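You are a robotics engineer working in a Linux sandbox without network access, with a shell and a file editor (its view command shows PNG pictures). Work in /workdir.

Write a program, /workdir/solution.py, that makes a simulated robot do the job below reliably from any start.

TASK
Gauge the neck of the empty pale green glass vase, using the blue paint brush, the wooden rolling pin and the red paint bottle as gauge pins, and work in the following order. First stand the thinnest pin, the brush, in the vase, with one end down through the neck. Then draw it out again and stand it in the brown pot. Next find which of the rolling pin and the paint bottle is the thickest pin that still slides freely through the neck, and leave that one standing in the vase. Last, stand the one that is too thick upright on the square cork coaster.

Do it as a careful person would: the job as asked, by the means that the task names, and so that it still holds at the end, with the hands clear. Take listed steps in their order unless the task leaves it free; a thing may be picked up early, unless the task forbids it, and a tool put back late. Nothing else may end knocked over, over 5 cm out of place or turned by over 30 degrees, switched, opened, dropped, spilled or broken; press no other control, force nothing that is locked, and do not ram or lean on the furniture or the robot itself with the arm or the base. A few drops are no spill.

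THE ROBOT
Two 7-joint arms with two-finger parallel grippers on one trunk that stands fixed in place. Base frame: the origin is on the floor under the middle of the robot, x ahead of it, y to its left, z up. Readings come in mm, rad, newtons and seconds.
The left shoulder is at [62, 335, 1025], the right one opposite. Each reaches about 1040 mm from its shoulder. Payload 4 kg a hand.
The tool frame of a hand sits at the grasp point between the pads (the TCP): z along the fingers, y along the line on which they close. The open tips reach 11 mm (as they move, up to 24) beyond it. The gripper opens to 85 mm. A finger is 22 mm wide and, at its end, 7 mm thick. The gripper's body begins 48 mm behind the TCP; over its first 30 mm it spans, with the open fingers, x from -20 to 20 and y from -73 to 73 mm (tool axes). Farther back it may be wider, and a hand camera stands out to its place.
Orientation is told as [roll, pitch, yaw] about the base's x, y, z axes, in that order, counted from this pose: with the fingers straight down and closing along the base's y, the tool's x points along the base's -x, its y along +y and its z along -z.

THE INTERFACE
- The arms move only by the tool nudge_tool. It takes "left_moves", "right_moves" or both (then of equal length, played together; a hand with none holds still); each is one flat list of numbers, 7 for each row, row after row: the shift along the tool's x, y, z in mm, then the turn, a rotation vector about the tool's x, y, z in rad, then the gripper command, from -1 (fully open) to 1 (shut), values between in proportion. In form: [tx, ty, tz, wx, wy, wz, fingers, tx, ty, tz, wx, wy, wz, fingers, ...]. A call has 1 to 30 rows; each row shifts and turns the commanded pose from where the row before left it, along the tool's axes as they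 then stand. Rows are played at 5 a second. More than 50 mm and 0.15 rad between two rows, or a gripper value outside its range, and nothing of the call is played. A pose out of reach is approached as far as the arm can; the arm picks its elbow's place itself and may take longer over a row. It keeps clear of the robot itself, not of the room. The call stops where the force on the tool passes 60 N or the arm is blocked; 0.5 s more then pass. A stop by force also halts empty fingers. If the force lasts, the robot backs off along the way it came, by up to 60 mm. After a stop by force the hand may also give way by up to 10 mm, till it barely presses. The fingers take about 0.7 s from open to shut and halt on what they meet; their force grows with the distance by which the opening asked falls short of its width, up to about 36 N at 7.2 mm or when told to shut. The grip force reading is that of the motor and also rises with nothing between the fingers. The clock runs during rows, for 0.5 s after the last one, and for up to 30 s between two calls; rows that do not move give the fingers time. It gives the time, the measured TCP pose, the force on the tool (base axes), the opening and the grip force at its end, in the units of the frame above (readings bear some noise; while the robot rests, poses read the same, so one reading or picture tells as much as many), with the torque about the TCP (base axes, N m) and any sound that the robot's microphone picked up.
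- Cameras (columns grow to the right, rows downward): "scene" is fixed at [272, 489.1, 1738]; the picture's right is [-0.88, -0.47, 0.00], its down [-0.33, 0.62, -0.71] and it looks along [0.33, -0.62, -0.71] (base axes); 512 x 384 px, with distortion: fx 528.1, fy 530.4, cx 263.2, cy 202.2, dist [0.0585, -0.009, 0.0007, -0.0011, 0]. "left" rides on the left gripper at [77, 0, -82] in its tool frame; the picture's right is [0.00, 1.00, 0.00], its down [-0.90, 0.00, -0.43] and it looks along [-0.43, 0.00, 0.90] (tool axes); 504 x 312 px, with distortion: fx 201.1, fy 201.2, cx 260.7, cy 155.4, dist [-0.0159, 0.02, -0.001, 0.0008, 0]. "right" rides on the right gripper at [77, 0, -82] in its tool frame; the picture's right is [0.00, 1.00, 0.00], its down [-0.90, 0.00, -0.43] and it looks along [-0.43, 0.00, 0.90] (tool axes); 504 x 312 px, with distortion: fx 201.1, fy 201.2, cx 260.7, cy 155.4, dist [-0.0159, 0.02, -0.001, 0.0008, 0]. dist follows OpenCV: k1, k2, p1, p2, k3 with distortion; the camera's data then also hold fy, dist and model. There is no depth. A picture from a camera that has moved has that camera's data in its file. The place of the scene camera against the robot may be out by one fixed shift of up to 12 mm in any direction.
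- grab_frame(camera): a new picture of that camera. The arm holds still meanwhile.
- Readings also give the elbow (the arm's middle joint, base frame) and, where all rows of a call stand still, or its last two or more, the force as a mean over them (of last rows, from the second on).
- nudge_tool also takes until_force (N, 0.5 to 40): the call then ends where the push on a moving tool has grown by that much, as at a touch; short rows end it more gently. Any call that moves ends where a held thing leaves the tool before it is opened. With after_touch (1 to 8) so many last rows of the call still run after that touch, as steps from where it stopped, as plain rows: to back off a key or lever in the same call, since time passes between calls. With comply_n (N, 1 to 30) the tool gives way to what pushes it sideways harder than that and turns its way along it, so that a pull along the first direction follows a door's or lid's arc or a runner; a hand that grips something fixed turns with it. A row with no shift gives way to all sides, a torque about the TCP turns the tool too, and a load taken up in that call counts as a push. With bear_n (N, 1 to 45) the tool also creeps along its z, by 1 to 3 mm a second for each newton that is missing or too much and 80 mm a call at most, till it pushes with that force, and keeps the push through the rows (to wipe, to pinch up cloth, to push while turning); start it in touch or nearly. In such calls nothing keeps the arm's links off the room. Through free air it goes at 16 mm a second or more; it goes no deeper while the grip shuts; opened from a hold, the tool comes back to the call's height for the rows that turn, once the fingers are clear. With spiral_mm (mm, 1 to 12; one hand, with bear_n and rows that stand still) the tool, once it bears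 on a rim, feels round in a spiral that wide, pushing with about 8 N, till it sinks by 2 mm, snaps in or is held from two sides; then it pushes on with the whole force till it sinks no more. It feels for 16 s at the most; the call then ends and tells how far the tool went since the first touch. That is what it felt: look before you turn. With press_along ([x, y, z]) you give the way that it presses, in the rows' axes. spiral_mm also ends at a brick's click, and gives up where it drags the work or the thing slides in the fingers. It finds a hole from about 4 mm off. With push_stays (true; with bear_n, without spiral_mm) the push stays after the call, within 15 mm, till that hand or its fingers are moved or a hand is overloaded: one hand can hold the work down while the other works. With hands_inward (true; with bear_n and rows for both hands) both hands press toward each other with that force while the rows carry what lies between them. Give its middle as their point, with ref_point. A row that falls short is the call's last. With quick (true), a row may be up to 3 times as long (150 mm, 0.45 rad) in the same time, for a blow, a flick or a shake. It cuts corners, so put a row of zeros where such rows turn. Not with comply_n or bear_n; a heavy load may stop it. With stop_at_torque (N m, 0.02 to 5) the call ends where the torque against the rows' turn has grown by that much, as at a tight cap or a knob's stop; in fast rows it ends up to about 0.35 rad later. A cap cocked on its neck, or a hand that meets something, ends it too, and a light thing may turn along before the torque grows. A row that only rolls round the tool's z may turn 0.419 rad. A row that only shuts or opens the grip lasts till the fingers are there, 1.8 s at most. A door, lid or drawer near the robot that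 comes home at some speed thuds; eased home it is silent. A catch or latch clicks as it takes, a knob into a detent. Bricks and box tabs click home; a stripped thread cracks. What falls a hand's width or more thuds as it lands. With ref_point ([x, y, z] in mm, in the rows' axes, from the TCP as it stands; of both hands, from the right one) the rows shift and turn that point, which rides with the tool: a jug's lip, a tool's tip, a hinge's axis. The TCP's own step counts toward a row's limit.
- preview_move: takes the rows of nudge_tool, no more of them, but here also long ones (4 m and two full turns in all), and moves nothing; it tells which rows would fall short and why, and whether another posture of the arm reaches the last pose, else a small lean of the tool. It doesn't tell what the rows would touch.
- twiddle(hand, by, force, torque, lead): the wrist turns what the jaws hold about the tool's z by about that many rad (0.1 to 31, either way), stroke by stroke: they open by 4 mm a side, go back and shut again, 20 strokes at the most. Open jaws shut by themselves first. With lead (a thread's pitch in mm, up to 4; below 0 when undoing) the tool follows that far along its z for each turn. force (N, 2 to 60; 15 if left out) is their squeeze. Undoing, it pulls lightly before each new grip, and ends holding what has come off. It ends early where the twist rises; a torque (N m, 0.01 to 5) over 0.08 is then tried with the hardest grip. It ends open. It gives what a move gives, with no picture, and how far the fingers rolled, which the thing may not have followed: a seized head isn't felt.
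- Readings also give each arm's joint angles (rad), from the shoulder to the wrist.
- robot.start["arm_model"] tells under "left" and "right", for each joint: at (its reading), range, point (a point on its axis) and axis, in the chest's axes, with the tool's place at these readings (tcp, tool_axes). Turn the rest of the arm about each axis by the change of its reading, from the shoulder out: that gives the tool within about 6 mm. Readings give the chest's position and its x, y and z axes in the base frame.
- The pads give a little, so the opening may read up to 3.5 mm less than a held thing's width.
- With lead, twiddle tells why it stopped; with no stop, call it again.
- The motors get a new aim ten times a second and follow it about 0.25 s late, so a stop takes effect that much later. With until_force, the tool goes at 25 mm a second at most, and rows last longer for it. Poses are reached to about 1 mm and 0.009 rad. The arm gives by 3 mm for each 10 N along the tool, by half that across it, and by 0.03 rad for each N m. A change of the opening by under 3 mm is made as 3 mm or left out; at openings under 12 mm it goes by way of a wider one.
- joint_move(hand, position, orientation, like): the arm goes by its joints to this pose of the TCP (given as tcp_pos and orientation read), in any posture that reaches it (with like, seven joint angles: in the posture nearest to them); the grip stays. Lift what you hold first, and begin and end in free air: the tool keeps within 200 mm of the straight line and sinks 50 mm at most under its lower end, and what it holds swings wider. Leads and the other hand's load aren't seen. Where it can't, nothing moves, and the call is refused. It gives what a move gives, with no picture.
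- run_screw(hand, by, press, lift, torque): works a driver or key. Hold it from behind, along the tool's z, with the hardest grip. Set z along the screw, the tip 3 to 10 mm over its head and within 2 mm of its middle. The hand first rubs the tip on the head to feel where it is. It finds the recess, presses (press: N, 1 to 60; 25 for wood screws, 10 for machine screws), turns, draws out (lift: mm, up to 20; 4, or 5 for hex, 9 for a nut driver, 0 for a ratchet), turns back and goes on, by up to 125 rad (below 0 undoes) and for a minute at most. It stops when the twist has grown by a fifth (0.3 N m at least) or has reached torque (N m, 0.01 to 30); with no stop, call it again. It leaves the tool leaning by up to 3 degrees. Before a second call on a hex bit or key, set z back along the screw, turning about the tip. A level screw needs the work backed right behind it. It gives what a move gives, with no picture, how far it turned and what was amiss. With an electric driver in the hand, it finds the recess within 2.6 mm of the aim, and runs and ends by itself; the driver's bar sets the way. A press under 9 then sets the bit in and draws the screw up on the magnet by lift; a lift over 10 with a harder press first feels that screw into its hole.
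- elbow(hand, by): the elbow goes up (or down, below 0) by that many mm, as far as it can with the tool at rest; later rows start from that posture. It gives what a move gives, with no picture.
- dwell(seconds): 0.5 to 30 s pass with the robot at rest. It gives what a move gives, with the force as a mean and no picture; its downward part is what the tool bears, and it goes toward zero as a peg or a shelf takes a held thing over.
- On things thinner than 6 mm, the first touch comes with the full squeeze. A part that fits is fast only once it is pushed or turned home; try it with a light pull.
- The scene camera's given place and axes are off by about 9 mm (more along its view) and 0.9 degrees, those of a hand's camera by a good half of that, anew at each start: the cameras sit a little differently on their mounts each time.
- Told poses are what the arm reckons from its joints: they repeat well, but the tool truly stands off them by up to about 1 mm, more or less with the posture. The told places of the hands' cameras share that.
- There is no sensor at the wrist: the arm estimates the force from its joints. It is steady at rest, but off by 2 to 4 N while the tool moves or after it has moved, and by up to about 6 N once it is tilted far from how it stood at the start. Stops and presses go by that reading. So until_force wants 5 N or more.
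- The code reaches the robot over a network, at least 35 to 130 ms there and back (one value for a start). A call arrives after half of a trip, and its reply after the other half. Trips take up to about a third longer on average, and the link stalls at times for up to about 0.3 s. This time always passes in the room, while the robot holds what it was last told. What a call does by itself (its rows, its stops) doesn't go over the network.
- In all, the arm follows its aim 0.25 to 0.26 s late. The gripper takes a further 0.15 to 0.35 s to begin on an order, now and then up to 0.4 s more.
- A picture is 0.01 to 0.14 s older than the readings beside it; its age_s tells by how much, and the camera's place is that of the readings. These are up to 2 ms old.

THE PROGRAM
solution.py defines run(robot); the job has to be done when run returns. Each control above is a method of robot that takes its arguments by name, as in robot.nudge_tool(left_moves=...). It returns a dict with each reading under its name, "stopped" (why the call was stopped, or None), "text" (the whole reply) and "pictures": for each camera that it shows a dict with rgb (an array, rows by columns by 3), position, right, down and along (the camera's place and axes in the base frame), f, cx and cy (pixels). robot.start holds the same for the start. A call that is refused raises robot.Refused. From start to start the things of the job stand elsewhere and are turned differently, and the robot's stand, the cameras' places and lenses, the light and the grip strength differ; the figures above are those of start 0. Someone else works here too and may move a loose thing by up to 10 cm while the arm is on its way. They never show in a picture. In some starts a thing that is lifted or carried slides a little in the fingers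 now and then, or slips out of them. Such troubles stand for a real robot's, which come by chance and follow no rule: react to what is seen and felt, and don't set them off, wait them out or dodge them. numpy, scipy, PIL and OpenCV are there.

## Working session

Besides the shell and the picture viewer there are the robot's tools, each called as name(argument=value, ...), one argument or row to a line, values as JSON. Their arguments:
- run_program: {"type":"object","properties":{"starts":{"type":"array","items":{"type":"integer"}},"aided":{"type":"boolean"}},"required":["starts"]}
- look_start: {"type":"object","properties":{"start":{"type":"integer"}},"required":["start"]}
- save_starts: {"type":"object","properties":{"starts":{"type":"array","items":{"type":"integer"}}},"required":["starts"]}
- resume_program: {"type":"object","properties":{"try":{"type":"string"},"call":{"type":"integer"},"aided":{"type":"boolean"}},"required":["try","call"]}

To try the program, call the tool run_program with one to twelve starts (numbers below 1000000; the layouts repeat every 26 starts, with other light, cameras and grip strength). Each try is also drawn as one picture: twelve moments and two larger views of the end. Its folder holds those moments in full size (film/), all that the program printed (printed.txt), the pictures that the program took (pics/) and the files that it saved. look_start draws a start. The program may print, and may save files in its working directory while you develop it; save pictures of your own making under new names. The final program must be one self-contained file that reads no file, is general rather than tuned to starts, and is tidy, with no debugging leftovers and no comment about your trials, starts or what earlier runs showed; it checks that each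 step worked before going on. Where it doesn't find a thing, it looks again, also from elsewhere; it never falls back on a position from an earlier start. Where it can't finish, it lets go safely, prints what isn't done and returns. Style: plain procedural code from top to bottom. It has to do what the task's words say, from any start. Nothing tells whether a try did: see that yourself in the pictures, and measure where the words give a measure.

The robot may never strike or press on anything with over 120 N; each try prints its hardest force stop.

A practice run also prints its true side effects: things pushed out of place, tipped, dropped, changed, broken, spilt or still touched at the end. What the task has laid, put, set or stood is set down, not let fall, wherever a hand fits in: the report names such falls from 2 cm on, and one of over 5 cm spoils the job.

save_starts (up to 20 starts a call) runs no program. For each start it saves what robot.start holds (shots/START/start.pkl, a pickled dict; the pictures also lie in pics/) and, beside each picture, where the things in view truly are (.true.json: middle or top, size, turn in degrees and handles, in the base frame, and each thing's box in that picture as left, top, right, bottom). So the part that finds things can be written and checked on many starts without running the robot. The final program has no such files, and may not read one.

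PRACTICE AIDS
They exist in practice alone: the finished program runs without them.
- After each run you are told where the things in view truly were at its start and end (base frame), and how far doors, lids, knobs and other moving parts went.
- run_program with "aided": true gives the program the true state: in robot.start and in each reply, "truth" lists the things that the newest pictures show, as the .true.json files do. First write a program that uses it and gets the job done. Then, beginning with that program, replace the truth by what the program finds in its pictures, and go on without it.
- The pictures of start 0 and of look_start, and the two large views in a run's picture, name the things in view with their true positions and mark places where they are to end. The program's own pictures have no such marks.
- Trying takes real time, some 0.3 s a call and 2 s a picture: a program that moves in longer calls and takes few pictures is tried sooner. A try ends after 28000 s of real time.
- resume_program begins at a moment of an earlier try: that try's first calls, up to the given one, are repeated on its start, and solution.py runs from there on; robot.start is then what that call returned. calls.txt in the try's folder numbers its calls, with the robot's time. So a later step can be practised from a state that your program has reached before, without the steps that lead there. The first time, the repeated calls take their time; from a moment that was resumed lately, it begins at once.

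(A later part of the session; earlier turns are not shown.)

```bash
cd /workdir; cat src/f_look.py
```

```text
def guesses(cell, views, name):
    """Where a thing may be, as sets of poses, each with the freedom that a fit from there has."""
    if name == cell.held:
        tool = tool_of(cell, cell.holder)
        swing, slide, shift = grid(np.arange(-0.8, 0.81, 0.04), np.arange(-60, 61, 5), [-8, 0, 8])
        slipped = tool @ frame(shift[:, None] * Z, about(Y, swing)) @ cell.in_hand @ frame(slide[:, None] * Z)
        return [(slipped, GRIPPED, tool)]
    sets = [] if name == "brush" else [resting_poses(cell, views, name, False)]
    if name not in PINS:
        return [(sets[0], RESTING, None)]
    lying = resting_poses(cell, views, name, True)
    lines = [lying[np.argmax(evidence(cell, views, probe_points(name), lying, 8))]]
    if name in cell.things and abs(cell.things[name][2, 3] - lines[0][2, 3]) < 3 and is_lying(cell.things[name]):
        lines.append(cell.things[name])
    slides = frame(np.arange(-140, 141, 4)[:, None] * Z)
    sets += [fit_thing(cell, views, name, line, RESTING).pose @ slides for line in lines]
    if name == "brush":
        sets.append(sets[0] @ upended(name))
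    leaning = [leaning_poses(cell, name, vessel) for vessel in VESSELS if vessel in cell.things]
    return [(poses, RESTING, None) for poses in sets] + [(poses, LEANING, None) for poses in leaning]


def leaning_poses(cell, name, vessel):
    """Poses in which a pin may stand in a vessel, or sit in its mouth."""
    base, (neck, bore) = cell.things[vessel][:3, 3], NECK[vessel]
    play = bore - radius_of(name)
    if play < 0:
        return frame(base + np.linspace(neck, length_of(vessel), 8)[:, None] * Z)
    offset, bearing = grid(np.linspace(-0.3, 1, 8) * (play + 4), np.radians(np.arange(0, 360, 10)))
    toward = about(Z, bearing) @ X
    feet = VESSEL_FLOOR * Z - offset[:, None] * toward
    poses = along(base + feet, neck * Z + play * toward - feet)
    return np.concatenate([poses, poses @ upended(name)]) if name == "brush" else poses


def freedom(cell, name):
    """How a thing may have moved a little from where it was last known: spreads and their frame."""
    if name == cell.held:
        return GRIPPED, tool_of(cell, cell.holder)
    return LEANING if name in PINS and name != "bottle" and not is_lying(cell.things[name]) else RESTING, None


def locate(cell, views, name):
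    """The best fit of a thing to the pictures: at its last place, unless they clearly show it elsewhere."""
    fits = []
    for poses, spreads, pivot in guesses(cell, views, name):
        scores = evidence(cell, views, probe_points(name), poses, 8)
        if scores.max() > 0.4:
            fits.append(fit_thing(cell, views, name, poses[np.argmax(scores)], spreads, pivot))
    if name not in cell.things:
        return max(fits, key=lambda fit: fit.score, default=None)
    spreads, pivot = freedom(cell, name)
    fits.append(fit_thing(cell, views, name, cell.things[name], spreads, pivot))
    kept = fit_thing(cell, views, name, cell.things[name], np.minimum(spreads, FIRM), pivot)
    kept.doubt = fits[-1].doubt
    for fit in fits:
        fit.score -= 10 + apart(name, fit.pose, kept.pose) / 6
    rivals = [fit for fit in fits if fit.score > max(kept.score, -20) and fit.support > 0.45
              and (fit.doubt < SHARP or kept.score < -5)]
    return max(rivals, key=lambda fit: fit.score, default=kept)


def look(cell):
    """Take a picture with each camera and bring all places up to date; gives the doubt of each thing seen."""
    views = [read_colours(cell, take_view(cell, camera)) for camera in CAMERAS]
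    doubts = {}
    for name in THINGS:
        fit = locate(cell, views, name)
        if fit and fit.support > 0.4:
            cell.things[name], doubts[name] = fit.pose, fit.doubt
            if name == cell.held:
                cell.in_hand = inverse(tool_of(cell, cell.holder)) @ fit.pose
    return doubts


def watch(cell, hand, points, coming=None, side=None, unrest=0.0):
    """Bring an empty hand to where its camera sees the points, if it can along the given side."""
    other = OTHER[hand]
    distance, heading, dip, roll = grid([300, 380, 480, 620, 780, 950], np.radians(np.arange(-180, 180, 20)),
                                        np.radians([20, 35, 50, 65]), [-0.9, 0, 0.9])
    tools = view_poses(cell, hand, points.mean(axis=0), distance, heading, dip, roll)
    cameras = tools @ cell.mounts[hand]
    local = apply(inverse(cameras), points)
    across, down = np.moveaxis(local[..., :2] / local[..., 2:], -1, 0)
    hidden = (np.abs(across) > 1.1) | (down < -0.7) | (down > 0.25)
    joints = joints_of(cell, other) if coming is None else coming[-1]
    screens = [arm_spheres(cell.arms[other], joints[None], body_spheres(opening_of(cell, other)))[0]]
    screens += [thing_spheres(name, cell.things[name]) for name in ("pot", "bottle", "rolling pin")
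                if name in cell.things and cdist(points, axis_points(name, cell.things[name], 20)).min() > 30]
    screens = np.vstack(screens)
    for i, eye in enumerate(cameras[:, :3, 3]):
        hidden[i] |= first_hits(eye, unit(points - eye), screens) < np.linalg.norm(points - eye, axis=1)
    costs = 5 * hidden.mean(axis=1) + distance / 250 + unrest * cell.dice.uniform(size=len(tools))
    if side is not None:
        costs += 2.5 * (1 - (cameras[:, :3, 2] @ side) ** 2) ** 2
    return travel(cell, hand, tools, costs, coming)


def whole_top(cell):
    return apply(cell.cabinet, np.column_stack(grid(*[[-half, 0, half] for half in CABINET_HALF], [30])))


def find(cell, names, busy=None, coming=None, most_doubt=SHARP):
    """Look, also from elsewhere with the hands that are not busy, until these things are seen."""
    free = [hand for hand in HANDS if hand != busy]
    missing = [name for name in names if name in THINGS]
    for attempt in range(6):
        doubts = look(cell)
        missing = [name for name in missing if doubts.get(name, np.inf) > most_doubt + attempt]
        if not missing:
            return
        known = missing[0] in cell.things and (attempt < 2 or missing[0] == cell.held or missing[0] in doubts)
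        points = axis_points(missing[0], cell.things[missing[0]], 8) if known else whole_top(cell)
        watch(cell, free[attempt % len(free)], points, coming, unrest=2.0 * attempt)
    raise Trouble(f"the {missing[0]} was not found")


def survey(cell):
    """Look over the room in front with both hands, find the cabinet and its things, and fit the cameras."""
    cell.cabinet, cell.things, cell.corrections = None, {}, {camera: frame() for camera in CAMERAS}
    views = [take_view(cell, hand) for hand in HANDS]
    for hand in HANDS:
        tool = tool_of(cell, hand)
        if tool[2, 3] < CABINET_HEIGHT + 265:
            move_along(cell, hand, [shifted(tool, (CABINET_HEIGHT + 270 - tool[2, 3]) * Z)])
    farther, aside, steeper, rolled = grid([0, 25, 50, 80], [-15, 0, 15], [-8, 0, 8], [-15, 0, 15])
    costs = farther / 50 + (np.abs(aside) + 2 * np.abs(steeper) + np.abs(rolled)) / 30
    for hand, target, distance, heading, dip, roll in SURVEY:
        angles = np.radians([heading + aside, dip + steeper, roll + rolled])
        if travel(cell, hand, view_poses(cell, hand, (*target, CABINET_HEIGHT), distance + farther, *angles), costs):
            views.append(take_view(cell, hand))
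    cell.cabinet = find_cabinet(cell, views)
    views = [read_colours(cell, view) for view in views[::-1]]
    for name in THINGS:
        poses = resting_poses(cell, views, name, name in ("brush", "rolling pin"))
        scores = evidence(cell, views, probe_points(name), poses, 8)
        if scores.max() > 0.45:
            cell.things[name] = poses[np.argmax(scores)]
    calibrate(cell, views, (7, 5, 3))
    if "brush" in cell.things:
        cell.things["brush"] = locate(cell, views, "brush").pose
    views.append(read_colours(cell, take_view(cell, "scene")))
    aim_scene_camera(cell, views[-1])
    calibrate(cell, views, (5, 3, 2.5, 2.5))
    find(cell, THINGS)
    cell.bottle_spot = cell.things["bottle"][:3, 3]
```

```bash
cd /workdir; cat src/g_plan.py
```

```text
# ---------------------------------------------------------------- planning

def joined(*parts):
    """Join poses and runs of poses into one path for each candidate."""
    return np.concatenate([part if part.ndim == 4 else part[:, None] for part in parts], axis=1)


def grasps(name):
    """Tool poses in the frame of the end that is to go down, coming in along its x, and their costs."""
    heights, back, dips = GRASPS[name]
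    height, dip, side = grid(heights, np.radians(dips), [0, np.pi])
    tools = frame(height[:, None] * Z, about(Y, dip) @ np.column_stack([Z, -Y, X]) @ about(Z, side))
    tools = tools @ frame(-back * Z)
    palm = body_spheres(OPEN)
    gaps = clearance(placed(tools, palm[palm[:, 2] < -86]), [], thing_spheres(name, frame(), 40))
    costs = 1.5 * (dip - 0.2) ** 2 + 0.15 * side / np.pi + (height - heights[0]) / 60
    return tools[gaps > 2], costs[gaps > 2]


def tip_height(cell, tools, opening, width):
    """How high over the cabinet the lowest corner of the finger tips comes as they close to the width."""
    corners = [(x, side * (gap / 2 + 7), tip_reach(gap)) for x in (-11, 11) for side in (-1, 1)
               for gap in (opening, width)]
    return apply(tools, np.array(corners))[..., 2].min(axis=-1) - cell.cabinet[2, 3]


def opening_for(name, pose):
    return GRIP_WIDTH[name] + (20 if name == "brush" and is_lying(pose) else 28)


def vessel_of(cell, name):
    """The vessel that a pin stands in, if any."""
    ends = axis_points(name, cell.things[name])
    for vessel in VESSELS:
        low, high = apply(inverse(cell.things[vessel]), ends[np.argsort(ends[:, 2])])
        neck, bore = NECK[vessel]
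        if low[2] < neck - 30 and high[2] > neck and np.hypot(*low[:2]) < radius_of(vessel):
            if np.hypot(*(low + (high - low) * (neck - low[2]) / (high[2] - low[2]))[:2]) < bore + 4:
                return vessel
    return None


def lifted_out(cell, vessel, foot):
    """Poses of a pin's lower end as it is set upright in the vessel's middle and drawn out."""
    base, rotation = cell.things[vessel][:3, 3], swung(foot[..., :3, :3], Z)
    upright = frame(base + (foot[..., 2, 3:] - base[2] + 8) * Z, rotation)
    out = frame(base + (length_of(vessel) + 30) * Z, rotation)
    return np.concatenate([between(foot, upright, 4), between(upright, out, 3)], axis=-3)


def pick_paths(cell, name, tools, ends, rolls):
    """Tool paths from hovering to grasping to lifting, for these grasps, lower ends and ways round the pin."""
    pose, vessel = cell.things[name], vessel_of(cell, name)
    feet = pose @ ends
    grasp = feet @ spin(Z, rolls) @ tools
    if is_lying(pose):
        room = tip_height(cell, grasp, opening_for(name, pose), GRIP_WIDTH[name]) - TIP_ROOM[name]
        grasp = shifted(grasp, -np.minimum(room, 0)[:, None] * Z)
    hover = grasp @ frame(-HOVER * Z)
    if vessel:
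        lift = lifted_out(cell, vessel, feet) @ (inverse(feet) @ grasp)[:, None]
    else:
        lift = between(grasp, shifted(grasp, LIFT * Z), 2)
    return joined(hover, between(hover, grasp, 2), lift)


def rest_poses(cell, name, place):
    """Poses in which the pin's lower end may come to rest at the place, and their costs."""
    headings = np.radians(np.arange(0, 360, 20))
    if place == "top":
        return free_spots(cell, name, headings)
    base = cell.things[place][:3, 3]
    if name != "brush" or place == "coaster":
        height = COASTER_TOP if place == "coaster" else BOTTLE_TRIAL if name == "bottle" else VESSEL_FLOOR
        return frame(base + height * Z, about(Z, headings)), np.zeros(len(headings))
    heading, bearing = grid(headings, np.radians(np.arange(0, 360, 60)))
    toward = about(Z, bearing) @ X
    offset, lean = BRUSH_LEAN[place]
    rotation = about(np.cross(Z, toward), np.full(len(toward), lean)) @ about(Z, heading)
    poses = frame(base - offset * toward + (VESSEL_FLOOR + 3) * Z, rotation)
    others = [part for other, pose in cell.things.items() if other not in (name, place)
              for part in thing_solids(other, pose)]
    gaps = clearance(placed(poses, thing_spheres(name, frame())), others + room_solids(cell))
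    return poses, 1.5 * ramp(gaps, 160, 20) * (place == "pot")


def free_spots(cell, name, headings):
    """Poses on the bare top with room around them, standing for the bottle and else lying."""
    spots = apply(cell.cabinet, np.column_stack(grid(*[np.arange(70 - h, h - 69, 25) for h in CABINET_HALF], [0])))
    if name == "bottle":
        spots = np.vstack([spots, cell.bottle_spot])
        poses = frame(spots[:, None], about(Z, headings)).reshape(-1, 4, 4)
        costs = np.linalg.norm(poses[:, :3, 3] - cell.bottle_spot, axis=1) / 100
    else:
        axes = about(Z, headings) @ X
        poses = along(spots[:, None] + radius_of(name) * Z - length_of(name) / 2 * axes, axes).reshape(-1, 4, 4)
        ends = apply(inverse(cell.cabinet), axis_points(name, poses))
        costs = 3 * ramp((np.abs(ends[..., :2]) - CABINET_HALF).max(axis=(1, 2)), -50, 0)
    gaps = clearance(placed(poses, thing_spheres(name, frame())), obstacles(cell, ("cabinet", name)))
    costs = costs + 2 * ramp(gaps, 40, 5) + 100 * (gaps < 5)
    best = np.argsort(costs)[:150]
    return poses[best], costs[best]


def place_paths(cell, place, rests, tools):
    """Tool paths from hovering to resting to backing away, for these poses of rest and grasps."""
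    if place in VESSELS:
        way_in = lifted_out(cell, place, rests)[:, ::-1]
    else:
        way_in = between(rests, shifted(rests, LIFT * Z), 2)[:, ::-1]
    path = joined(way_in, rests) @ tools[:, None]
    return joined(path, between(path[:, -1], path[:, -1] @ frame(-HOVER * Z), 2))


def hand_cost(cell, paths, opening, leave_out):
    """What it costs that the open hand comes close to things along the paths."""
    gaps = np.minimum(clearance(placed(paths, body_spheres(opening)), obstacles(cell, leave_out)) - 2,
                      clearance(placed(paths, pad_spheres(opening)), obstacles(cell, leave_out + ("cabinet",))))
    gaps = gaps.min(axis=1)
    return np.where(gaps > 1, 2 * ramp(gaps, 22, 1) ** 2, np.inf)


def strokes(cell, hand, paths, costs):
    """The ways for the arm to run along the paths: joint angles at each pose, which path, and the cost."""
    arm, usable = cell.arms[hand], np.flatnonzero(np.isfinite(costs))
    joints, index = postures(arm, paths[usable, 0])
    index, chains, worst = usable[index], joints[:, None][:, :0], np.zeros(len(index))
    solids = obstacles(cell)
    for step in range(paths.shape[1]):
        joints, arrived = track(arm, joints, paths[index, step])
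        gaps = clearance(link_spheres(forward(arm, joints)[1]), solids)
        good = arrived & (strain(arm, joints) < 1) & (gaps > 25)
        worst = np.maximum(worst, 1.5 * posture_cost(arm, joints) + ramp(gaps, 70, 25))[good]
        joints, index, chains = joints[good], index[good], np.hstack([chains, joints[:, None]])[good]
    swing = np.linalg.norm(np.diff(chains, axis=1), axis=2).sum(axis=1)
    return chains, index, costs[index] + worst + 0.15 * swing


def place_options(cell, hand, name, place, tools):
    """The ways to put a pin down with each of the grasps."""
    rests, costs = rest_poses(cell, name, place)
    grasp, rest = grid(np.arange(len(tools)), np.arange(len(rests)))
    paths = place_paths(cell, place, rests[rest], tools[grasp])
    near = np.isin(np.arange(len(paths)), postures(cell.arms[hand], paths[:, -3])[1])
    grasp, rest, paths = grasp[near], rest[near], paths[near]
    costs = costs[rest] + hand_cost(cell, paths, GRIP_WIDTH[name] + 28, (name,))
    chains, index, costs = strokes(cell, hand, paths, costs)
    return SimpleNamespace(chains=chains, costs=costs, grasp=grasp[index], rests=rests[rest[index]])


def plan_pick(cell, name, place):
    """Choose the hand, the grasp and the posture with which a pin can best be taken to the place."""
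    pose = cell.things[name]
    lying = is_lying(pose)
    tools, grasp_costs = grasps(name)
    ends = np.array([frame()] if name == "bottle" else [frame(), upended(name)])
    rolls = np.radians(np.arange(-18, 19, 6) if lying else np.arange(0, 360, 15))
    grasp, end, roll = grid(np.arange(len(tools)), np.arange(len(ends)), rolls)
    paths = pick_paths(cell, name, tools[grasp], ends[end], roll)
    costs = grasp_costs[grasp] + hand_cost(cell, paths, opening_for(name, pose), (name,))
    costs += lying * 10 * roll ** 2
    if name == "brush":
        # A hand rolled round the thin handle lifts one finger tip off it, unless the tips stand on their corners.
        dipped = np.abs(tools[grasp, 2, 2])
        costs += 2.0 * end + lying * (2 * dipped + np.where(dipped > 0.2, 40, 100) * roll ** 2)
    plans = []
    for hand in HANDS:
        chains, index, pick_costs = strokes(cell, hand, paths, costs)
        used, which = np.unique(grasp[index], return_inverse=True)
        if not len(used):
            continue
        options = place_options(cell, hand, name, place, tools[used])
        if not len(options.costs):
            continue
        totals = options.costs + 0.25 * cdist(chains[:, -1], options.chains[:, 0])
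        totals = pick_costs + np.where(which[:, None] == options.grasp, totals, np.inf).min(axis=1)
        totals += 0.1 * np.linalg.norm(chains[:, 0] - joints_of(cell, hand), axis=1)
        totals += cell.mishaps * 0.3 * cell.dice.uniform(size=len(totals))
        plans += [SimpleNamespace(cost=totals[i], hand=hand, chain=chains[i], tool=tools[grasp[index[i]]],
                                  end=ends[end[index[i]]], roll=roll[index[i]])
                  for i in np.argsort(totals)[:4] if np.isfinite(totals[i])]
    return sorted(plans, key=lambda plan: plan.cost)
```

```bash
cd /workdir; cat src/h_handle.py src/i_job.py
```

```text
# ---------------------------------------------------------------- handling

def approach(cell, hand, chain, points, side):
    """Bring the hand to the first of these postures, with the other hand out of its way and watching.

    Says whether there was a way.
    """
    route = find_route(cell, hand, chain[0], alone=True)
    if route is None:
        return False
    coming = np.vstack([np.linspace(a, b, 10) for a, b in itertools.pairwise(route)] + [chain[::-1]])
    if not watch(cell, OTHER[hand], points, coming, side):
        return False
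    follow_route(cell, hand, route)
    return True


def feel_down(cell, hand, depth):
    """Lower the hand slowly, by so much at most; says whether it met something."""
    move_along(cell, hand, [shifted(tool_of(cell, hand), -depth * Z)], 0.8, until_force=TOUCH)
    return bool(cell.reading["stopped"])


def check_unmoved(cell, before):
    """Raise where a thing is no longer where the plan had it."""
    for name, pose in before.items():
        if name != cell.held and apart(name, pose, cell.things[name]) > 12:
            raise Trouble(f"the {name} has moved")


def adjusted_grasp(cell, name, plan, planned_at):
    """The plan's grasp, carried over to where the pin is seen now."""
    pose = cell.things[name]
    if pose[:3, 2] @ planned_at[:3, 2] < 0:
        pose = pose @ upended(name)
    cell.things[name] = frame(pose[:3, 3], swung(planned_at[:3, :3], pose[:3, 2]))
    return pick_paths(cell, name, plan.tool[None], plan.end[None], np.array([plan.roll]))[0, 2]


def reach_round(cell, name, plan):
    """Take the hovering hand in until the pin is between its fingers, looking on the way."""
    hand, before = plan.hand, dict(cell.things)
    opening = opening_for(name, before[name])
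    feels_top = name == "brush" and is_lying(before[name])
    set_fingers(cell, hand, opening)
    for stops in ((HOVER, NEAR), (NEAR, 6 * feels_top)):
        find(cell, [name], hand, plan.chain[::-1])
        check_unmoved(cell, before)
        grasp = adjusted_grasp(cell, name, plan, before[name])
        if not move_along(cell, hand, [grasp @ frame(-back * Z) for back in stops], 5.0, until_force=GUARD):
            raise Trouble(f"the hand met something on its way to the {name}")
    if feels_top:
        feel_down(cell, hand, 16)
    look(cell)
    check_unmoved(cell, {name: before[name]})
    if feels_top:
        # The pads catch the thin handle below its middle only while their tips bear on the top.
        set_fingers(cell, hand, GRIP_WIDTH[name] + 7)
        play(cell, hand, np.zeros((4, 6)), bear_n=TOUCH + 1)


def between_pads(in_hand):
    """A pin's pose in the tool frame once the pads have centred it."""
    axis = unit(in_hand[:3, 2] * [1, 0, 1])
    nearest = -in_hand[:3, 3] @ in_hand[:3, 2]
    middle = (in_hand[:3, 3] + nearest * in_hand[:3, 2]) * [1, 0, 1]
    return frame(middle - nearest * axis, swung(in_hand[:3, :3], axis))


def held_foot(cell):
    """The held pin's lower end in the tool frame, with x toward where the fingers point."""
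    ends = [cell.in_hand] if cell.held == "bottle" else [cell.in_hand, cell.in_hand @ upended(cell.held)]
    foot = max(ends, key=lambda end: np.linalg.norm(end[:3, 3]))
    ahead = unit(Z - foot[2, 2] * foot[:3, 2])
    return frame(foot[:3, 3], np.column_stack([ahead, np.cross(foot[:3, 2], ahead), foot[:3, 2]]))


def lift(cell):
    """Lift the held pin clear, through the neck if it is in a vessel; says whether it came free."""
    tool, foot, vessel = tool_of(cell, cell.holder), held_foot(cell), vessel_of(cell, cell.held)
    path = lifted_out(cell, vessel, tool @ foot) @ inverse(foot) if vessel else [shifted(tool, LIFT * Z)]
    return move_along(cell, cell.holder, path, 5.0, until_force=GUARD + 4)


def pick(cell, name, place):
    """Take up a pin in a grasp that suits the place where it is to go."""
    pose = cell.things[name]
    for plan in plan_pick(cell, name, place) or plan_pick(cell, name, "top"):
        side = None if is_lying(pose) else forward(cell.arms[plan.hand], plan.chain[2:3])[0][0, :3, 1]
        if approach(cell, plan.hand, plan.chain, axis_points(name, pose, 8), side):
            break
    else:
        raise Trouble(f"the {name} cannot be reached")
    reach_round(cell, name, plan)
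    set_fingers(cell, plan.hand, 0.0)
    if not -5 < opening_of(cell, plan.hand) - GRIP_WIDTH[name] < 4:
        raise Trouble(f"the fingers did not close on the {name}")
    cell.held, cell.holder = name, plan.hand
    cell.in_hand = between_pads(inverse(tool_of(cell, plan.hand)) @ cell.things[name])
    if not lift(cell):
        raise Trouble(f"the {name} did not come free")


def carry(cell, place):
    """Bring the held pin over the place; gives the postures down from there and the pose of rest, if it can."""
    name, hand = cell.held, cell.holder
    options = place_options(cell, hand, name, place, inverse(held_foot(cell))[None])
    costs = options.costs + 0.25 * np.linalg.norm(options.chains[:, 0] - joints_of(cell, hand), axis=1)
    for best in np.argsort(costs + cell.mishaps * 0.3 * cell.dice.uniform(size=len(costs)))[:8]:
        chain, rest = options.chains[best], options.rests[best]
        hover = forward(cell.arms[hand], chain[:1])[0][0]
        points = np.vstack([axis_points(name, hover @ cell.in_hand, 6), apply(rest, np.outer([0, 40, 80], Z))])
        if approach(cell, hand, chain, points, hover[:3, 1]):
            return SimpleNamespace(place=place, chain=chain, rest=rest, before=dict(cell.things))
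    return None


def way_down(cell, target):
    """The pose of rest and the tool's path there, for how the pin is held and where the place is seen now."""
    place, rest = target.place, target.rest
    if place != "top":
        rest = shifted(rest, cell.things[place][:3, 3] - target.before[place][:3, 3])
    return rest, place_paths(cell, place, rest[None], inverse(held_foot(cell))[None])[0]


def line_up(cell, target):
    """Bring the held pin, by sight, to just over the rim or the spot where it is to go."""
    name, hand = cell.held, cell.holder
    sunk, lowest = 0, 22 if target.place in VESSELS else LIFT - 22
    for _ in range(6):
        find(cell, [name, target.place], hand, target.chain[::-1])
        check_unmoved(cell, target.before)
        hover = way_down(cell, target)[1][0]
        off = apart(name, shifted(hover, -sunk * Z) @ cell.in_hand, cell.things[name])
        if off > 60:
            break
        settled = sunk and off < 4
        sunk = lowest if off < 10 else 0
        if not move_along(cell, hand, [shifted(hover, -sunk * Z)], 5.0, until_force=GUARD):
            raise Trouble(f"the {name} met something over the {target.place}")
        if settled:
            return
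    raise Trouble(f"the {name} has shifted in the fingers")


def lower(cell, target):
    """Lower the held pin to its pose of rest; gives how far above that it was stopped, or None if it met nothing."""
    name, hand, place = cell.held, cell.holder, target.place
    line_up(cell, target)
    rest, path = way_down(cell, target)
    if name == "brush" and place in VESSELS:
        stopped = not move_along(cell, hand, path[1:-2], 4.0, until_force=GUARD)
    elif (name, place) == ("bottle", "vase"):
        stopped = feel_down(cell, hand, (tool_of(cell, hand) - path[-3])[2, 3])
    else:
        stopped = not move_along(cell, hand, [shifted(path[-3], 8 * Z)], 3.0, until_force=GUARD)
        stopped = stopped or feel_down(cell, hand, 22)
    look(cell)
    check_unmoved(cell, {other: pose for other, pose in target.before.items() if other == place})
    return (tool_of(cell, hand) @ held_foot(cell) - rest)[2, 3] if stopped else None


def let_go(cell, target):
    """Open the fingers round the pin where it rests, and take them away."""
    name, hand = cell.held, cell.holder
    cell.things[name] = way_down(cell, target)[0] @ inverse(held_foot(cell)) @ cell.in_hand
    cell.held = None
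    set_fingers(cell, hand, GRIP_WIDTH[name] + 28)
    if not move_along(cell, hand, [tool_of(cell, hand) @ frame(-HOVER * Z)], 5.0, until_force=GUARD):
        raise Trouble(f"the hand met something as it left the {name}")
    set_fingers(cell, hand, OPEN)


def back_off(cell, hand):
    """Take a hand out from among the things after a mishap."""
    if cell.held and cell.holder == hand:
        if clearance(thing_spheres(cell.held, cell.things[cell.held]), obstacles(cell)) < 12:
            lift(cell)
        return
    if cell.asked[hand] == 0:
        set_fingers(cell, hand, min(opening_of(cell, hand) + 26, OPEN))
    tool = tool_of(cell, hand)
    if clearance(placed(tool, hand_spheres(cell, hand)), obstacles(cell)) < 25:
        move_along(cell, hand, [tool @ frame(-HOVER * Z)], 5.0, until_force=GUARD)
    if cell.asked[hand] < OPEN:
        set_fingers(cell, hand, OPEN)
# ---------------------------------------------------------------- the job

def stands_at(cell, name, place):
    """Whether a pin was last seen at the place, free of the fingers."""
    pose = cell.things[name]
    if cell.held == name:
        return False
    if place in VESSELS:
        return vessel_of(cell, name) == place
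    on_top = axis_points(name, pose)[:, 2].min() < cell.cabinet[2, 3] + 30 and not vessel_of(cell, name)
    if place == "top":
        return on_top and (name != "bottle" or tilt_of(pose) < 0.2)
    offset = (inverse(cell.things[place]) @ pose)[:2, 3]
    return on_top and tilt_of(pose) < 0.2 and np.abs(offset).max() < COASTER_HALF - radius_of(name)


def bring(cell, name, place):
    """Take the pin, unless it is held already, and carry it over the place."""
    if cell.held != name:
        pick(cell, name, place)
    target = carry(cell, place)
    if target is None:
        if place != "top":
            stand(cell, name, "top")
        raise Trouble(f"the {name} could not be carried to the {place} as it was held")
    return target


def stand(cell, name, place):
    """Stand a pin at the place, and see that it stands there."""
    if cell.held != name:
        find(cell, [name, place])
        if stands_at(cell, name, place):
            return
    target = bring(cell, name, place)
    short = lower(cell, target)
    if short is None and (name != "brush" or place == "top"):
        raise Trouble(f"the {name} found no footing at the {place}")
    if short is not None and short > 15:
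        raise Trouble(f"the {name} was stopped on its way down to the {place}")
    let_go(cell, target)
    find(cell, [name])
    if not stands_at(cell, name, place):
        raise Trouble(f"the {name} does not stand at the {place}")


def try_bottle(cell):
    """Try the thicker pin first: lower the bottle's foot gently into the vase until the neck stops it."""
    if cell.held != "bottle":
        find(cell, ["bottle", "vase"])
        if stands_at(cell, "bottle", "top"):
            cell.bottle_spot = cell.things["bottle"][:3, 3]
    short = lower(cell, bring(cell, "bottle", "vase"))
    if short is None:
        raise Trouble("the neck did not stop the bottle, so no pin is too thick")
    if BOTTLE_TRIAL + short > length_of("vase") - 3:
        raise Trouble("the bottle was stopped before it entered the vase's mouth")
    print(f"The bottle is too thick: the neck stops it {length_of('vase') - BOTTLE_TRIAL - short:.0f} mm down.")
    lift(cell)


def withdraw(cell):
    for hand in HANDS:
        watch(cell, hand, whole_top(cell))


def check_result(cell):
    """With the hands clear, see that all three pins stand where they belong; put right any that doesn't."""
    if cell.held:
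        stand(cell, cell.held, GOALS[cell.held])
    withdraw(cell)
    find(cell, THINGS, most_doubt=10)
    for name, place in GOALS.items():
        if not stands_at(cell, name, place):
            stand(cell, name, place)
            raise Trouble(f"the {name} had to be put right")


def insist(cell, step, *arguments):
    """Try a step again after each mishap; says whether it worked in the end."""
    for mishaps in range(TRIES):
        cell.mishaps = mishaps
        try:
            for hand in HANDS if mishaps else ():
                back_off(cell, hand)
            step(cell, *arguments)
            return True
        except Trouble as trouble:
            print(f"Mishap: {trouble}.")
    return False


def give_up(cell):
    """Put down what is held, on a free spot or else straight below, and take the hands away."""
    if cell.held and not insist(cell, stand, cell.held, "top") and cell.held:
        cell.held = None
        tool = tool_of(cell, cell.holder)
        move_along(cell, cell.holder, [shifted(tool, (cell.cabinet - tool)[2, 3] * Z)], 2.0, until_force=TOUCH)
    for hand in HANDS:
        back_off(cell, hand)
    if cell.cabinet is not None:
        insist(cell, withdraw)


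def new_cell(robot):
    """What is known about the robot and the room."""
    cell = SimpleNamespace(robot=robot, reading=robot.start, dice=np.random.default_rng(0), mishaps=0,
                           arms={hand: read_arm(robot.start, hand) for hand in HANDS},
                           asked={hand: OPEN for hand in HANDS}, whites={}, corrections={},
                           cabinet=None, things={}, held=None, holder=None, in_hand=None, bottle_spot=None)
    cell.mounts = {hand: inverse(tool_of(cell, hand)) @ told_pose(robot.start["pictures"][hand]) for hand in HANDS}
    return cell


def run(robot):
    cell = new_cell(robot)
    steps = [("find the things", survey),
             ("stand the brush in the vase", stand, "brush", "vase"),
             ("draw the brush out and stand it in the pot", stand, "brush", "pot"),
             ("try the bottle in the neck", try_bottle),
             ("put the bottle aside", stand, "bottle", "top"),
             ("slide the rolling pin through the neck and leave it in the vase", stand, "rolling pin", "vase"),
             ("stand the bottle on the coaster", stand, "bottle", "coaster"),
             ("check the result with the hands clear", check_result)]
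    for number, (words, *step) in enumerate(steps):
        if not insist(cell, *step):
            give_up(cell)
            print("Not done: " + "; ".join(step[0] for step in steps[number:]) + ".")
            return
        print(f"Done: {words}.")
```

```bash
cd /workdir; cat dev/tail.py; cat dev/tr.sh; cat dev/common.py; cat dev/exp3.py; head -40 runs/016_start14/printed.txt
```

```text
# ======== development hooks ========
import pickle, time, copy
np.set_printoptions(precision=1, suppress=True, linewidth=200)
TN={'paint brush':'brush','rolling pin':'rolling pin','paint bottle':'bottle','daisy vase':'vase','glazed pot':'pot','cork coaster':'coaster'}
DEV=SimpleNamespace(truth={},looks=[],pics=[],fits={},calls=0,log=open('trace.txt','w'),t0=time.time())
def trace(*a): print(*a,file=DEV.log,flush=True)
class Spy:
    def __init__(s,r): s.r=r;s.start=r.start;s.Refused=r.Refused
    def __getattr__(s,k):
        f=getattr(s.r,k)
        def g(**kw):
            DEV.calls+=1
            try: x=f(**kw)
            except s.Refused as e:
                trace('  REFUSED',k,e,{a:np.round(b,2).tolist() if a!='hand' else b for a,b in kw.items() if 'moves' not in a});raise
            for t in x.get('truth') or []:
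                if 'centre' in t and t['name'] in TN: DEV.truth[TN[t['name']]]=t
            if k=='grab_frame': DEV.pics.append((kw['camera'],x['pictures'][kw['camera']]))
            elif 'time' in x:
                h=kw.get('hand') or ('left' if 'left_moves' in kw else 'right')
                trace(f"  #{DEV.calls} t{x['time']:.0f} {k[:5]} {h[0]} n{len(kw.get(h+'_moves',[]))//7} uf{kw.get('until_force')}",np.array(x[h+'_tcp_pos']),'F',np.array(x[h+'_contact_force']),'w',x[h+'_grip_width'],x[h+'_finger_force'],'q',np.array(x[h+'_joint angles']),(x['stopped'] or '')[:130])
                if x.get('heard'): trace('     HEARD',x['heard'])
            return x
        return g
_locate,_look,_run,_new_cell=locate,look,run,new_cell
def locate(cell,views,name):
    f=_locate(cell,views,name);DEV.fits[name]=f;return f
def state(cell): return copy.deepcopy({k:v for k,v in vars(cell).items() if k not in('robot','reading')})|{'reading':{k:v for k,v in cell.reading.items() if k not in('pictures',)}}
def look(cell):
    st=state(cell);DEV.pics.clear();DEV.truth={};t=time.time()
    seen=_look(cell);out=[]
    for n in THINGS:
        f=DEV.fits.get(n);T=DEV.truth.get(n)
        e=(axis_points(n,f.pose,3)[1]-T['centre']).round(0).astype(int).tolist() if f and T else '?'
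        out.append(f"{n[:3]}{'*' if n==cell.held else ''}{'' if n in seen else ' UNSEEN'} {e} s{f.support:.2f} d{f.doubt:.1f}"+(f" t{np.degrees(tilt_of(f.pose)):.0f}/{T and T['tilt']}" if n in PINS else '') if f else n+' none')
    trace(f"LOOK {len(DEV.looks)} #{DEV.calls} {time.time()-t:.1f}s",' | '.join(out).replace(', ',','))
    DEV.looks.append(dict(state=st,pics=list(DEV.pics),truth=dict(DEV.truth),after=copy.deepcopy(cell.things)))
    return seen
def traced(name):
    f=globals()[name]
    def g(cell,*a,**k):
        trace('>',name,[x for x in a if isinstance(x,(str,float,int))],'#',DEV.calls)
        try: r=f(cell,*a,**k)
        except Trouble as e: trace('! ',name,e);raise
        if isinstance(r,(bool,float,np.floating,np.bool_)): trace('<',name,r)
        if name=='plan_pick' and r: p=r[0];t=p.tool;trace(f"  plan {p.hand} c{p.cost:.1f} h{t[2,3]:.0f} dip{np.degrees(-np.arcsin(t[2,2])):.0f} {'up' if t[2,0]>0 else 'dn'} e{int(p.end[2,3]>0)} r{np.degrees(p.roll):.0f}")
        if name=='survey': trace('  cabinet',cell.cabinet[:3,3])
        return r
    globals()[name]=g
for _n in ('survey','stand','pick','plan_pick','carry','lower','let_go','feel_down','watch','back_off','try_bottle','check_result','give_up','line_up'): traced(_n)
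def run(robot):
    try: _run(Spy(robot))
    finally:
        pickle.dump(DEV.looks,open('looks.pkl','wb'));trace('real',time.time()-DEV.t0)
#!/bin/bash
grep -v 'EXTRA\|TEXT' runs/$1/trace.txt | grep -B${2:-8} -A${3:-1} -m${4:-4} '^!  \(stand\|try_b\|check_r\)' | cut -c1-${W:-250}
import glob,pickle,time,sys,os
for _f in sorted(glob.glob('/workdir/src/[a-y]_*.py')): exec(compile(open(_f).read(),_f,'exec'))
np.set_printoptions(precision=2,suppress=True,linewidth=170)
TN={'paint brush':'brush','rolling pin':'rolling pin','paint bottle':'bottle','daisy vase':'vase','glazed pot':'pot','cork coaster':'coaster'}
def truth_poses(truth,out=None):
    out={} if out is None else out
    for t in truth or []:
        if 'centre' not in t: continue
        c=np.array(t['centre']);y=np.radians(t['yaw'])
        if t['name']=='bunch of daisies': out['daisies']=frame(c);continue
        n=TN.get(t['name'])
        if n is None: continue
        if n in('brush','rolling pin'):
            a=np.array([np.cos(y),np.sin(y),0]);out[n]=along(c-a*length_of(n)/2,a)
        else: out[n]=frame(c-Z*length_of(n)/2,about(Z,y))
    return out
def surveys():
    return sorted(glob.glob('/workdir/runs/00[67]_start*/log.pkl'))
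def log_truth(log):
    out={}
    for l in log: truth_poses(l[2].get('truth'),out)
    return out
def blank_cell(s):
    cell=SimpleNamespace(robot=None,reading=s,arms={h:read_arm(s,h) for h in HANDS},asked={h:OPEN for h in HANDS},cabinet=None,things={},held=None,holder=None,in_hand=None,dice=np.random.default_rng(0),corrections={c:frame() for c in ('scene',)+HANDS},whites={})
    cell.mounts={h:inverse(tool_of(cell,h))@told_pose(s['pictures'][h]) for h in HANDS}
    return cell
def draw(cell,view,names=None,S=3,span=3,poses=None):
    im=cv2.resize(np.clip(view.rgb[:,:,::-1]*205,0,255).astype(np.uint8),None,fx=S,fy=S,interpolation=cv2.INTER_CUBIC)
    im[cv2.resize(view.sight,None,fx=S,fy=S,interpolation=cv2.INTER_NEAREST)<2000]//=np.array([2,1,1],np.uint8)
    poses=poses or dict(cell.things,cabinet=cell.cabinet)
    for n in names or poses:
        P,G,O=match_outline(cell,view,n,poses[n],span)
        if not len(P): continue
        px,_=project(cell,view,P);d=unit((G@camera_pose(cell,view)[:3,:3])[:,:2])
        for p,dd,o in zip(px,d,O):
            f=lambda q: tuple(np.round((q+0.5)*S-0.5).astype(int))
            if np.isfinite(o): cv2.line(im,f(p),f(p+dd*o),(255,0,255),1);cv2.circle(im,f(p),1,(0,255,0),-1)
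            else: cv2.circle(im,f(p),1,(0,0,255),-1)
    return im
def mont(ims,cols,f='/workdir/dev/v.png'):
    h=max(i.shape[0] for i in ims);w=max(i.shape[1] for i in ims)
    ims=[cv2.copyMakeBorder(i,0,h-i.shape[0],0,w-i.shape[1],0) for i in ims]
    while len(ims)%cols: ims.append(np.zeros_like(ims[0]))
    cv2.imwrite(f,np.vstack([np.hstack(ims[i:i+cols]) for i in range(0,len(ims),cols)]))
def do_survey(log):
    cell=blank_cell(log[0][2]);views=[]
    for cam,c,r in log[1:]:
        cell.reading=r;views.append(make_view(cell,cam,c))
    hv=[v for v in views if v.camera!='scene']
    cell.cabinet=find_cabinet(cell,hv)
    for v in views[::-1]: read_colours(cell,v)
    sc={}
    for n in THINGS:
        c=resting_poses(cell,hv,n,n in('brush','rolling pin'))
        e=evidence(cell,hv,probe_points(n),c,8);cell.things[n]=c[e.argmax()];sc[n]=e.max()
    calibrate(cell,hv,(7,5,3))
    aim_scene_camera(cell,views[-1])
    calibrate(cell,views,(5,3,2.5,2.5))
    return cell,views,sc
def errs(cell,T):
    out={}
    for n in THINGS:
        a,b=axis_points(n,cell.things[n]),axis_points(n,T[n])
        if n=='rolling pin' and np.linalg.norm(a[0]-b[0])>100: b=b[::-1]
        d=(a-b).mean(0)
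        if n in('brush','rolling pin'): d=np.array([d@T[n][:3,2],d@T[n][:3,1],d[2]])
        out[n]=d
    return out
def truth_calibrated(log):
    """cell with things at the truth and the cameras fitted to them"""
    global RESTING
    cell,views,sc=do_survey(log);T=log_truth(log)
    for n in THINGS: cell.things[n]=T[n]
    cell.cabinet[2,3]=930
    keep=RESTING;RESTING=(0.3,0.3,0.01,1e-5,1e-5,0.005)
    calibrate(cell,views,(4,3,2.5));RESTING=keep
    return cell,views,T
def crop(cell,view,name,S=8,pad=12,span=3,over=True):
    px,d=project(cell,view,np.vstack([apply(cell.things[name],np.array([[x,y,z]],float)) for x in(-radius_of(name),radius_of(name)) for y in(-radius_of(name),radius_of(name)) for z in (0,length_of(name))]))
    lo=np.maximum(px.min(0)-pad,0).astype(int);hi=(px.max(0)+pad).astype(int)
    im=draw(cell,view,[name] if over else [],S=S,span=span) if over else cv2.resize(np.clip(view.rgb[:,:,::-1]*205,0,255).astype(np.uint8),None,fx=S,fy=S,interpolation=cv2.INTER_CUBIC)
    return im[lo[1]*S:hi[1]*S,lo[0]*S:hi[0]*S]
import json
def shot_cell(s):
    st=pickle.load(open(f'/workdir/shots/{s}/start.pkl','rb'));cell=blank_cell(st);T={}
    for k in (s,s+26):
        for f in glob.glob(f'/workdir/shots/{k}/pics/*.true.json'): truth_poses(json.load(open(f))['things'],T)
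    cell.mishaps=0
    if 'daisies' in T:
        R=about(Z,-np.pi/4);p=T.pop('daisies')[:3,3]-R@[-309,359,0];cell.cabinet=frame([p[0],p[1],930],R)
    cell.things=T
    return cell
def load_look(run,i):
    L=pickle.load(open(f'/workdir/runs/{run}/looks.pkl','rb'))[i]
    cell=SimpleNamespace(**L['state'],robot=None)
    views=[read_colours(cell,make_view(cell,c,p)) for c,p in L['pics']]
    return cell,views,L

def restore(robot,run,i):
    L=pickle.load(open(f'/workdir/runs/{run}/looks.pkl','rb'))[i]
    cell=SimpleNamespace(**L['state'],robot=Spy(robot));cell.things=L['after'];cell.reading=robot.start
    return cell
def run(robot):
    cell=restore(robot,'015_start14',4);hand='right'
    base=tool_of(cell,hand)
    def st(tag):
        r=cell.reading;print(' ',tag,f"t{r['time']:.1f} z{r[hand+'_tcp_pos'][2]} Fz{r[hand+'_contact_force'][2]} w{r[hand+'_grip_width']} f{r[hand+'_finger_force']}",r['stopped'] or '')
    def one(w,n=1,**o):
        cell.asked[hand]=w;play(cell,hand,np.zeros((n,6)),**o)
    def rise(d): play(cell,hand,np.array([[0,0,-d,0,0,0],[0]*6]))
    for v in 'abcdefgh':
        print(v)
        move_along(cell,hand,[shifted(base,8*Z)],5.0);set_fingers(cell,hand,28 if v in 'ah' else 17);feel_down(cell,hand,14);st('touch')
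        if v=='a': set_fingers(cell,hand,15);one(15,4,bear_n=6);st('bear');one(0);st('shut');print(cell.reading['text'][:900]);one(0,10);st('wait');rise(3);st('rise')
        if v=='b': one(0);st('shut')
        if v=='c': one(17,4,bear_n=6);st('bear');one(0);st('shut')
        if v=='d': one(17,4,bear_n=6);st('bear');one(0,8);st('shut8')
        if v=='e': one(17,4,bear_n=6);st('bear');rise(1.5);st('rise');one(0);st('shut')
        if v=='f': one(0,8,bear_n=6);st('bear+shut')
        if v=='g': one(17,4,bear_n=3);st('bear3');one(0);st('shut')
        if v=='h': one(28,4,bear_n=6);st('bear');one(0);st('shut')
        rise(10);st('lifted');rise(-9);set_fingers(cell,hand,28)
a
  touch t108.3 z953.9 Fz0.9 w27.5 f0.1 stopped in row 15 (right hand): the force on the tool changed by as much as was asked; the commanded pose now lies on the row's line, as far along as the tool got
  bear t111.9 z954.4 Fz6.5 w14.7 f0.1 
  shut t113.7 z954.3 Fz6.2 w7.7 f27.0 
time: 113.7
left_tcp_pos: [564.4, 37.5, 1094.4]
left_orientation: [-0.001, 0.717, 1.745]
left_contact_force: [-0.2, 0.8, -0.5]
left_mean force: [-0.27, 0.78, -0.42]
left_ft_torque: [-0.21, -0.03, -0.08]
left_grip_width: 85.1
left_finger_force: 0.1
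left_joint angles: [0.178, 0.426, -0.023, 1.403, -0.731, 1.129, 1.461]
left_elbow: [232.0, 305.0, 1408.1]
right_tcp_pos: [613.1, -143.6, 954.3]
right_orientation: [0.003, -0.002, -1.129]
right_contact_force: [1.4, 0.5, 6.2]
right_mean force: [1.19, 0.85, 6.34]
right_ft_torque: [-0.04, 0.69, -0.08]
right_grip_width: 7.7
right_finger_force: 27.0
right_joint angles: [0.307, 0.723, -0.033, 1.096, 0.023, 1.321, 1.674]
right_elbow: [326.9, -251.0, 1340.0]
right joints allow a turn about the tool's z of: [5.236, -1.745]
chest position: [-0.3, -0.1, 1024.8]
chest axes: [[1.0, 0.0, 0.0002], [0.0, 1.0, 0.0], [-0.0002, 0.0, 1.0]]
  wait t116.2 z954.3 Fz6.2 w7.7 f26.9 
  rise t117.2 z954.4 Fz1.6 w7.7 f27.0 
  lifted t118.2 z963.1 Fz1.0 w7.7 f26.5 
b
  touch t127.9 z954.2 Fz-1.1 w17.2 f0.2 stopped in row 13 (right hand): the force on the tool changed by as much as was asked; the commanded pose now lies on the row's line, as far along as the tool got
  shut t129.1 z954.2 Fz-1.0 w8.4 f26.7 
  lifted t130.1 z964.4 Fz-1.1 w8.4 f26.9 
c
  touch t140.2 z954.3 Fz1.0 w17.2 f0.0 stopped in row 15 (right hand): the force on the tool changed by as much as was asked; the commanded pose now lies on the row's line, as far along as the tool got
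  bear t141.6 z954.2 Fz6.5 w16.7 f0.0 
  shut t142.8 z954.3 Fz6.1 w8.4 f26.4 
  lifted t143.8 z961.2 Fz-1.7 w8.4 f26.8 
d
  touch t153.1 z954.5 Fz-2.1 w16.7 f0.1 stopped in row 13 (right hand): the force on the tool changed by as much as was asked; the commanded pose now lies on the row's line, as far along as the tool got
```

```bash
cd /workdir; cat runs/015_start15/printed.txt | head -60; cat runs/015_start17/printed.txt | head -60; ls runs/015_start15 runs/015_start15/pics | head -60; cat dev/kinsim.py
```

```text
Done: find the things.
Mishap: the brush has moved.
Mishap: the brush cannot be reached.
Mishap: the brush cannot be reached.
Mishap: the brush cannot be reached.
Mishap: the brush cannot be reached.
Mishap: the brush cannot be reached.
Mishap: the brush cannot be reached.
Mishap: the brush cannot be reached.
Not done: stand the brush in the vase; draw the brush out and stand it in the pot; try the bottle in the neck; put the bottle aside; slide the rolling pin through the neck and leave it in the vase; stand the bottle on the coaster; check the result with the hands clear.
Done: find the things.
Mishap: the brush slipped out of the fingers.
Mishap: the brush cannot be reached.
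Mishap: the brush cannot be reached.
Mishap: the brush cannot be reached.
Mishap: the brush cannot be reached.
Mishap: the brush cannot be reached.
Mishap: the brush cannot be reached.
Mishap: the brush cannot be reached.
Not done: stand the brush in the vase; draw the brush out and stand it in the pot; try the bottle in the neck; put the bottle aside; slide the rolling pin through the neck and leave it in the vase; stand the bottle on the coaster; check the result with the hands clear.
runs/015_start15:
calls.txt
film
film.png
looks.pkl
pics
printed.txt
solution.py
trace.txt

runs/015_start15/pics:
000_left.json
000_left.png
000_right.json
000_right.png
000_scene.json
000_scene.png
001_left.json
001_left.png
002_right.json
002_right.png
007_left.json
007_left.png
015_right.json
015_right.png
019_right.json
019_right.png
026_right.json
026_right.png
028_right.json
028_right.png
035_left.json
035_left.png
039_left.json
039_left.png
047_left.json
047_left.png
049_left.json
049_left.png
051_scene.json
051_scene.png
052_left.json
052_left.png
053_right.json
053_right.png
054_scene.json
054_scene.png
055_left.json
055_left.png
056_right.json
056_right.png
057_scene.json
057_scene.png
067_left.json
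067_left.png
068_right.json
068_right.png
069_scene.json
069_scene.png
071_left.json
# kinematic dry run of the planner: no vision, no physics
exec(open('/workdir/dev/common.py').read())
cabs=pickle.load(open('dev/cabs.pkl','rb'))
class Fake:
    class Refused(Exception): pass
    def __init__(s,cell): s.c=cell;s.log=[];s.minmin=1e3
    def put(s,h,q):
        T=forward(s.c.arms[h],q[None])[0][0];r=dict(s.c.reading,stopped=None)
        with warnings.catch_warnings(action='ignore'): r[h+'_orientation']=Rotation.from_matrix(T[:3,:3]@FINGERS_DOWN).as_euler('xyz')
        r[h+'_tcp_pos']=T[:3,3];r[h+'_joint angles']=q;return r
    def joint_move(s,hand,position,orientation,like):
        c=s.c;Q=np.linspace(joints_of(c,hand),like,12)
        if c.held and c.holder==hand: s.log+=list(axis_points(c.held,forward(c.arms[hand],Q)[0]@c.in_hand,3)[:,1])
        return s.put(hand,np.array(like))
    def nudge_tool(s,until_force=None,bear_n=None,**kw):
        (k,rows),=kw.items();h=k[:-6];c=s.c;T=tool_of(c,h);q=joints_of(c,h)
        for r in np.reshape(rows,(-1,7)):
            T=T@frame(r[:3],turn(r[3:6]));q=track(c.arms[h],q[None],T[None])[0][0]
        out=s.put(h,q);w=c.asked[h]
        out[h+'_grip_width']=w if w>0 else GRIP_WIDTH[c.want];return out
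def look(cell): return {n:0.5 for n in THINGS}
def feel_down(cell,hand,depth):
    d=6 if not cell.held else 8 if depth==22 else 22
    move_along(cell,hand,[shifted(tool_of(cell,hand),-d*Z)]);return True
_pick,_carry=pick,carry
def pick(cell,name,place): cell.want=name;_pick(cell,name,place)
def carry(cell,place):
    cell.robot.log=[];r=_carry(cell,place);P=np.array(cell.robot.log)
    if len(P):
        L=apply(inverse(cell.cabinet),P);ins=(CABINET_HALF-np.abs(L[:,:2])).min(1)
        cell.out.append(f"{cell.held[:3]}>{place[:3]} up{L[:,2].max()-max(L[0,2],L[-1,2]):.0f} in{ins.min():.0f}({min(ins[0],ins[-1]):.0f}) len{np.linalg.norm(np.diff(P,axis=0),axis=1).sum():.0f}")
    return r
def perturb(c,rng):
    for _ in range(200):
        n=rng.choice(THINGS+("brush","brush","rolling pin"));p=c.things[n];mid=axis_points(n,p,3)[1]
        d=rng.uniform(40,100)*about(Z,rng.uniform(0,6.3))@X
        q=frame(mid+d,about(Z,rng.uniform(-.55,.55)))@frame(-mid)@p
        S=thing_spheres(n,q) if n!='coaster' else np.array([[*q[:3,3],55]])
        if clearance(S,obstacles(c,('cabinet',n)))>12 and (np.abs(apply(inverse(c.cabinet),S[:,:3])[:,:2])+S[:,3:]<CABINET_HALF-5).all():
            c.things[n]=q;return n
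if __name__=='__main__':
  for s in map(int,sys.argv[1:]):
    c=shot_cell(s%26);c.cabinet=cabs[s%26];c.robot=Fake(c);c.out=[];t=time.time();c.reading['stopped']=None
    moved=perturb(c,np.random.default_rng(s)) if s>=26 else ''
    c.bottle_spot=c.things['bottle'][:3,3]
    print=lambda *a: c.out.append(a[0]) if 'Mis' in a[0] else None
    for h in HANDS:
        tool=tool_of(c,h);move_along(c,h,[shifted(tool,(1200-tool[2,3])*Z)])
    ok=all(insist(c,*st) for st in [(withdraw,),(stand,'brush','vase'),(stand,'brush','pot'),(try_bottle,),(stand,'bottle','top'),(stand,'rolling pin','vase'),(stand,'bottle','coaster'),(check_result,)])
    del print
    print(s,moved,'OK' if ok else 'FAIL','%.0fs'%(time.time()-t),' | '.join(c.out),flush=True)
```

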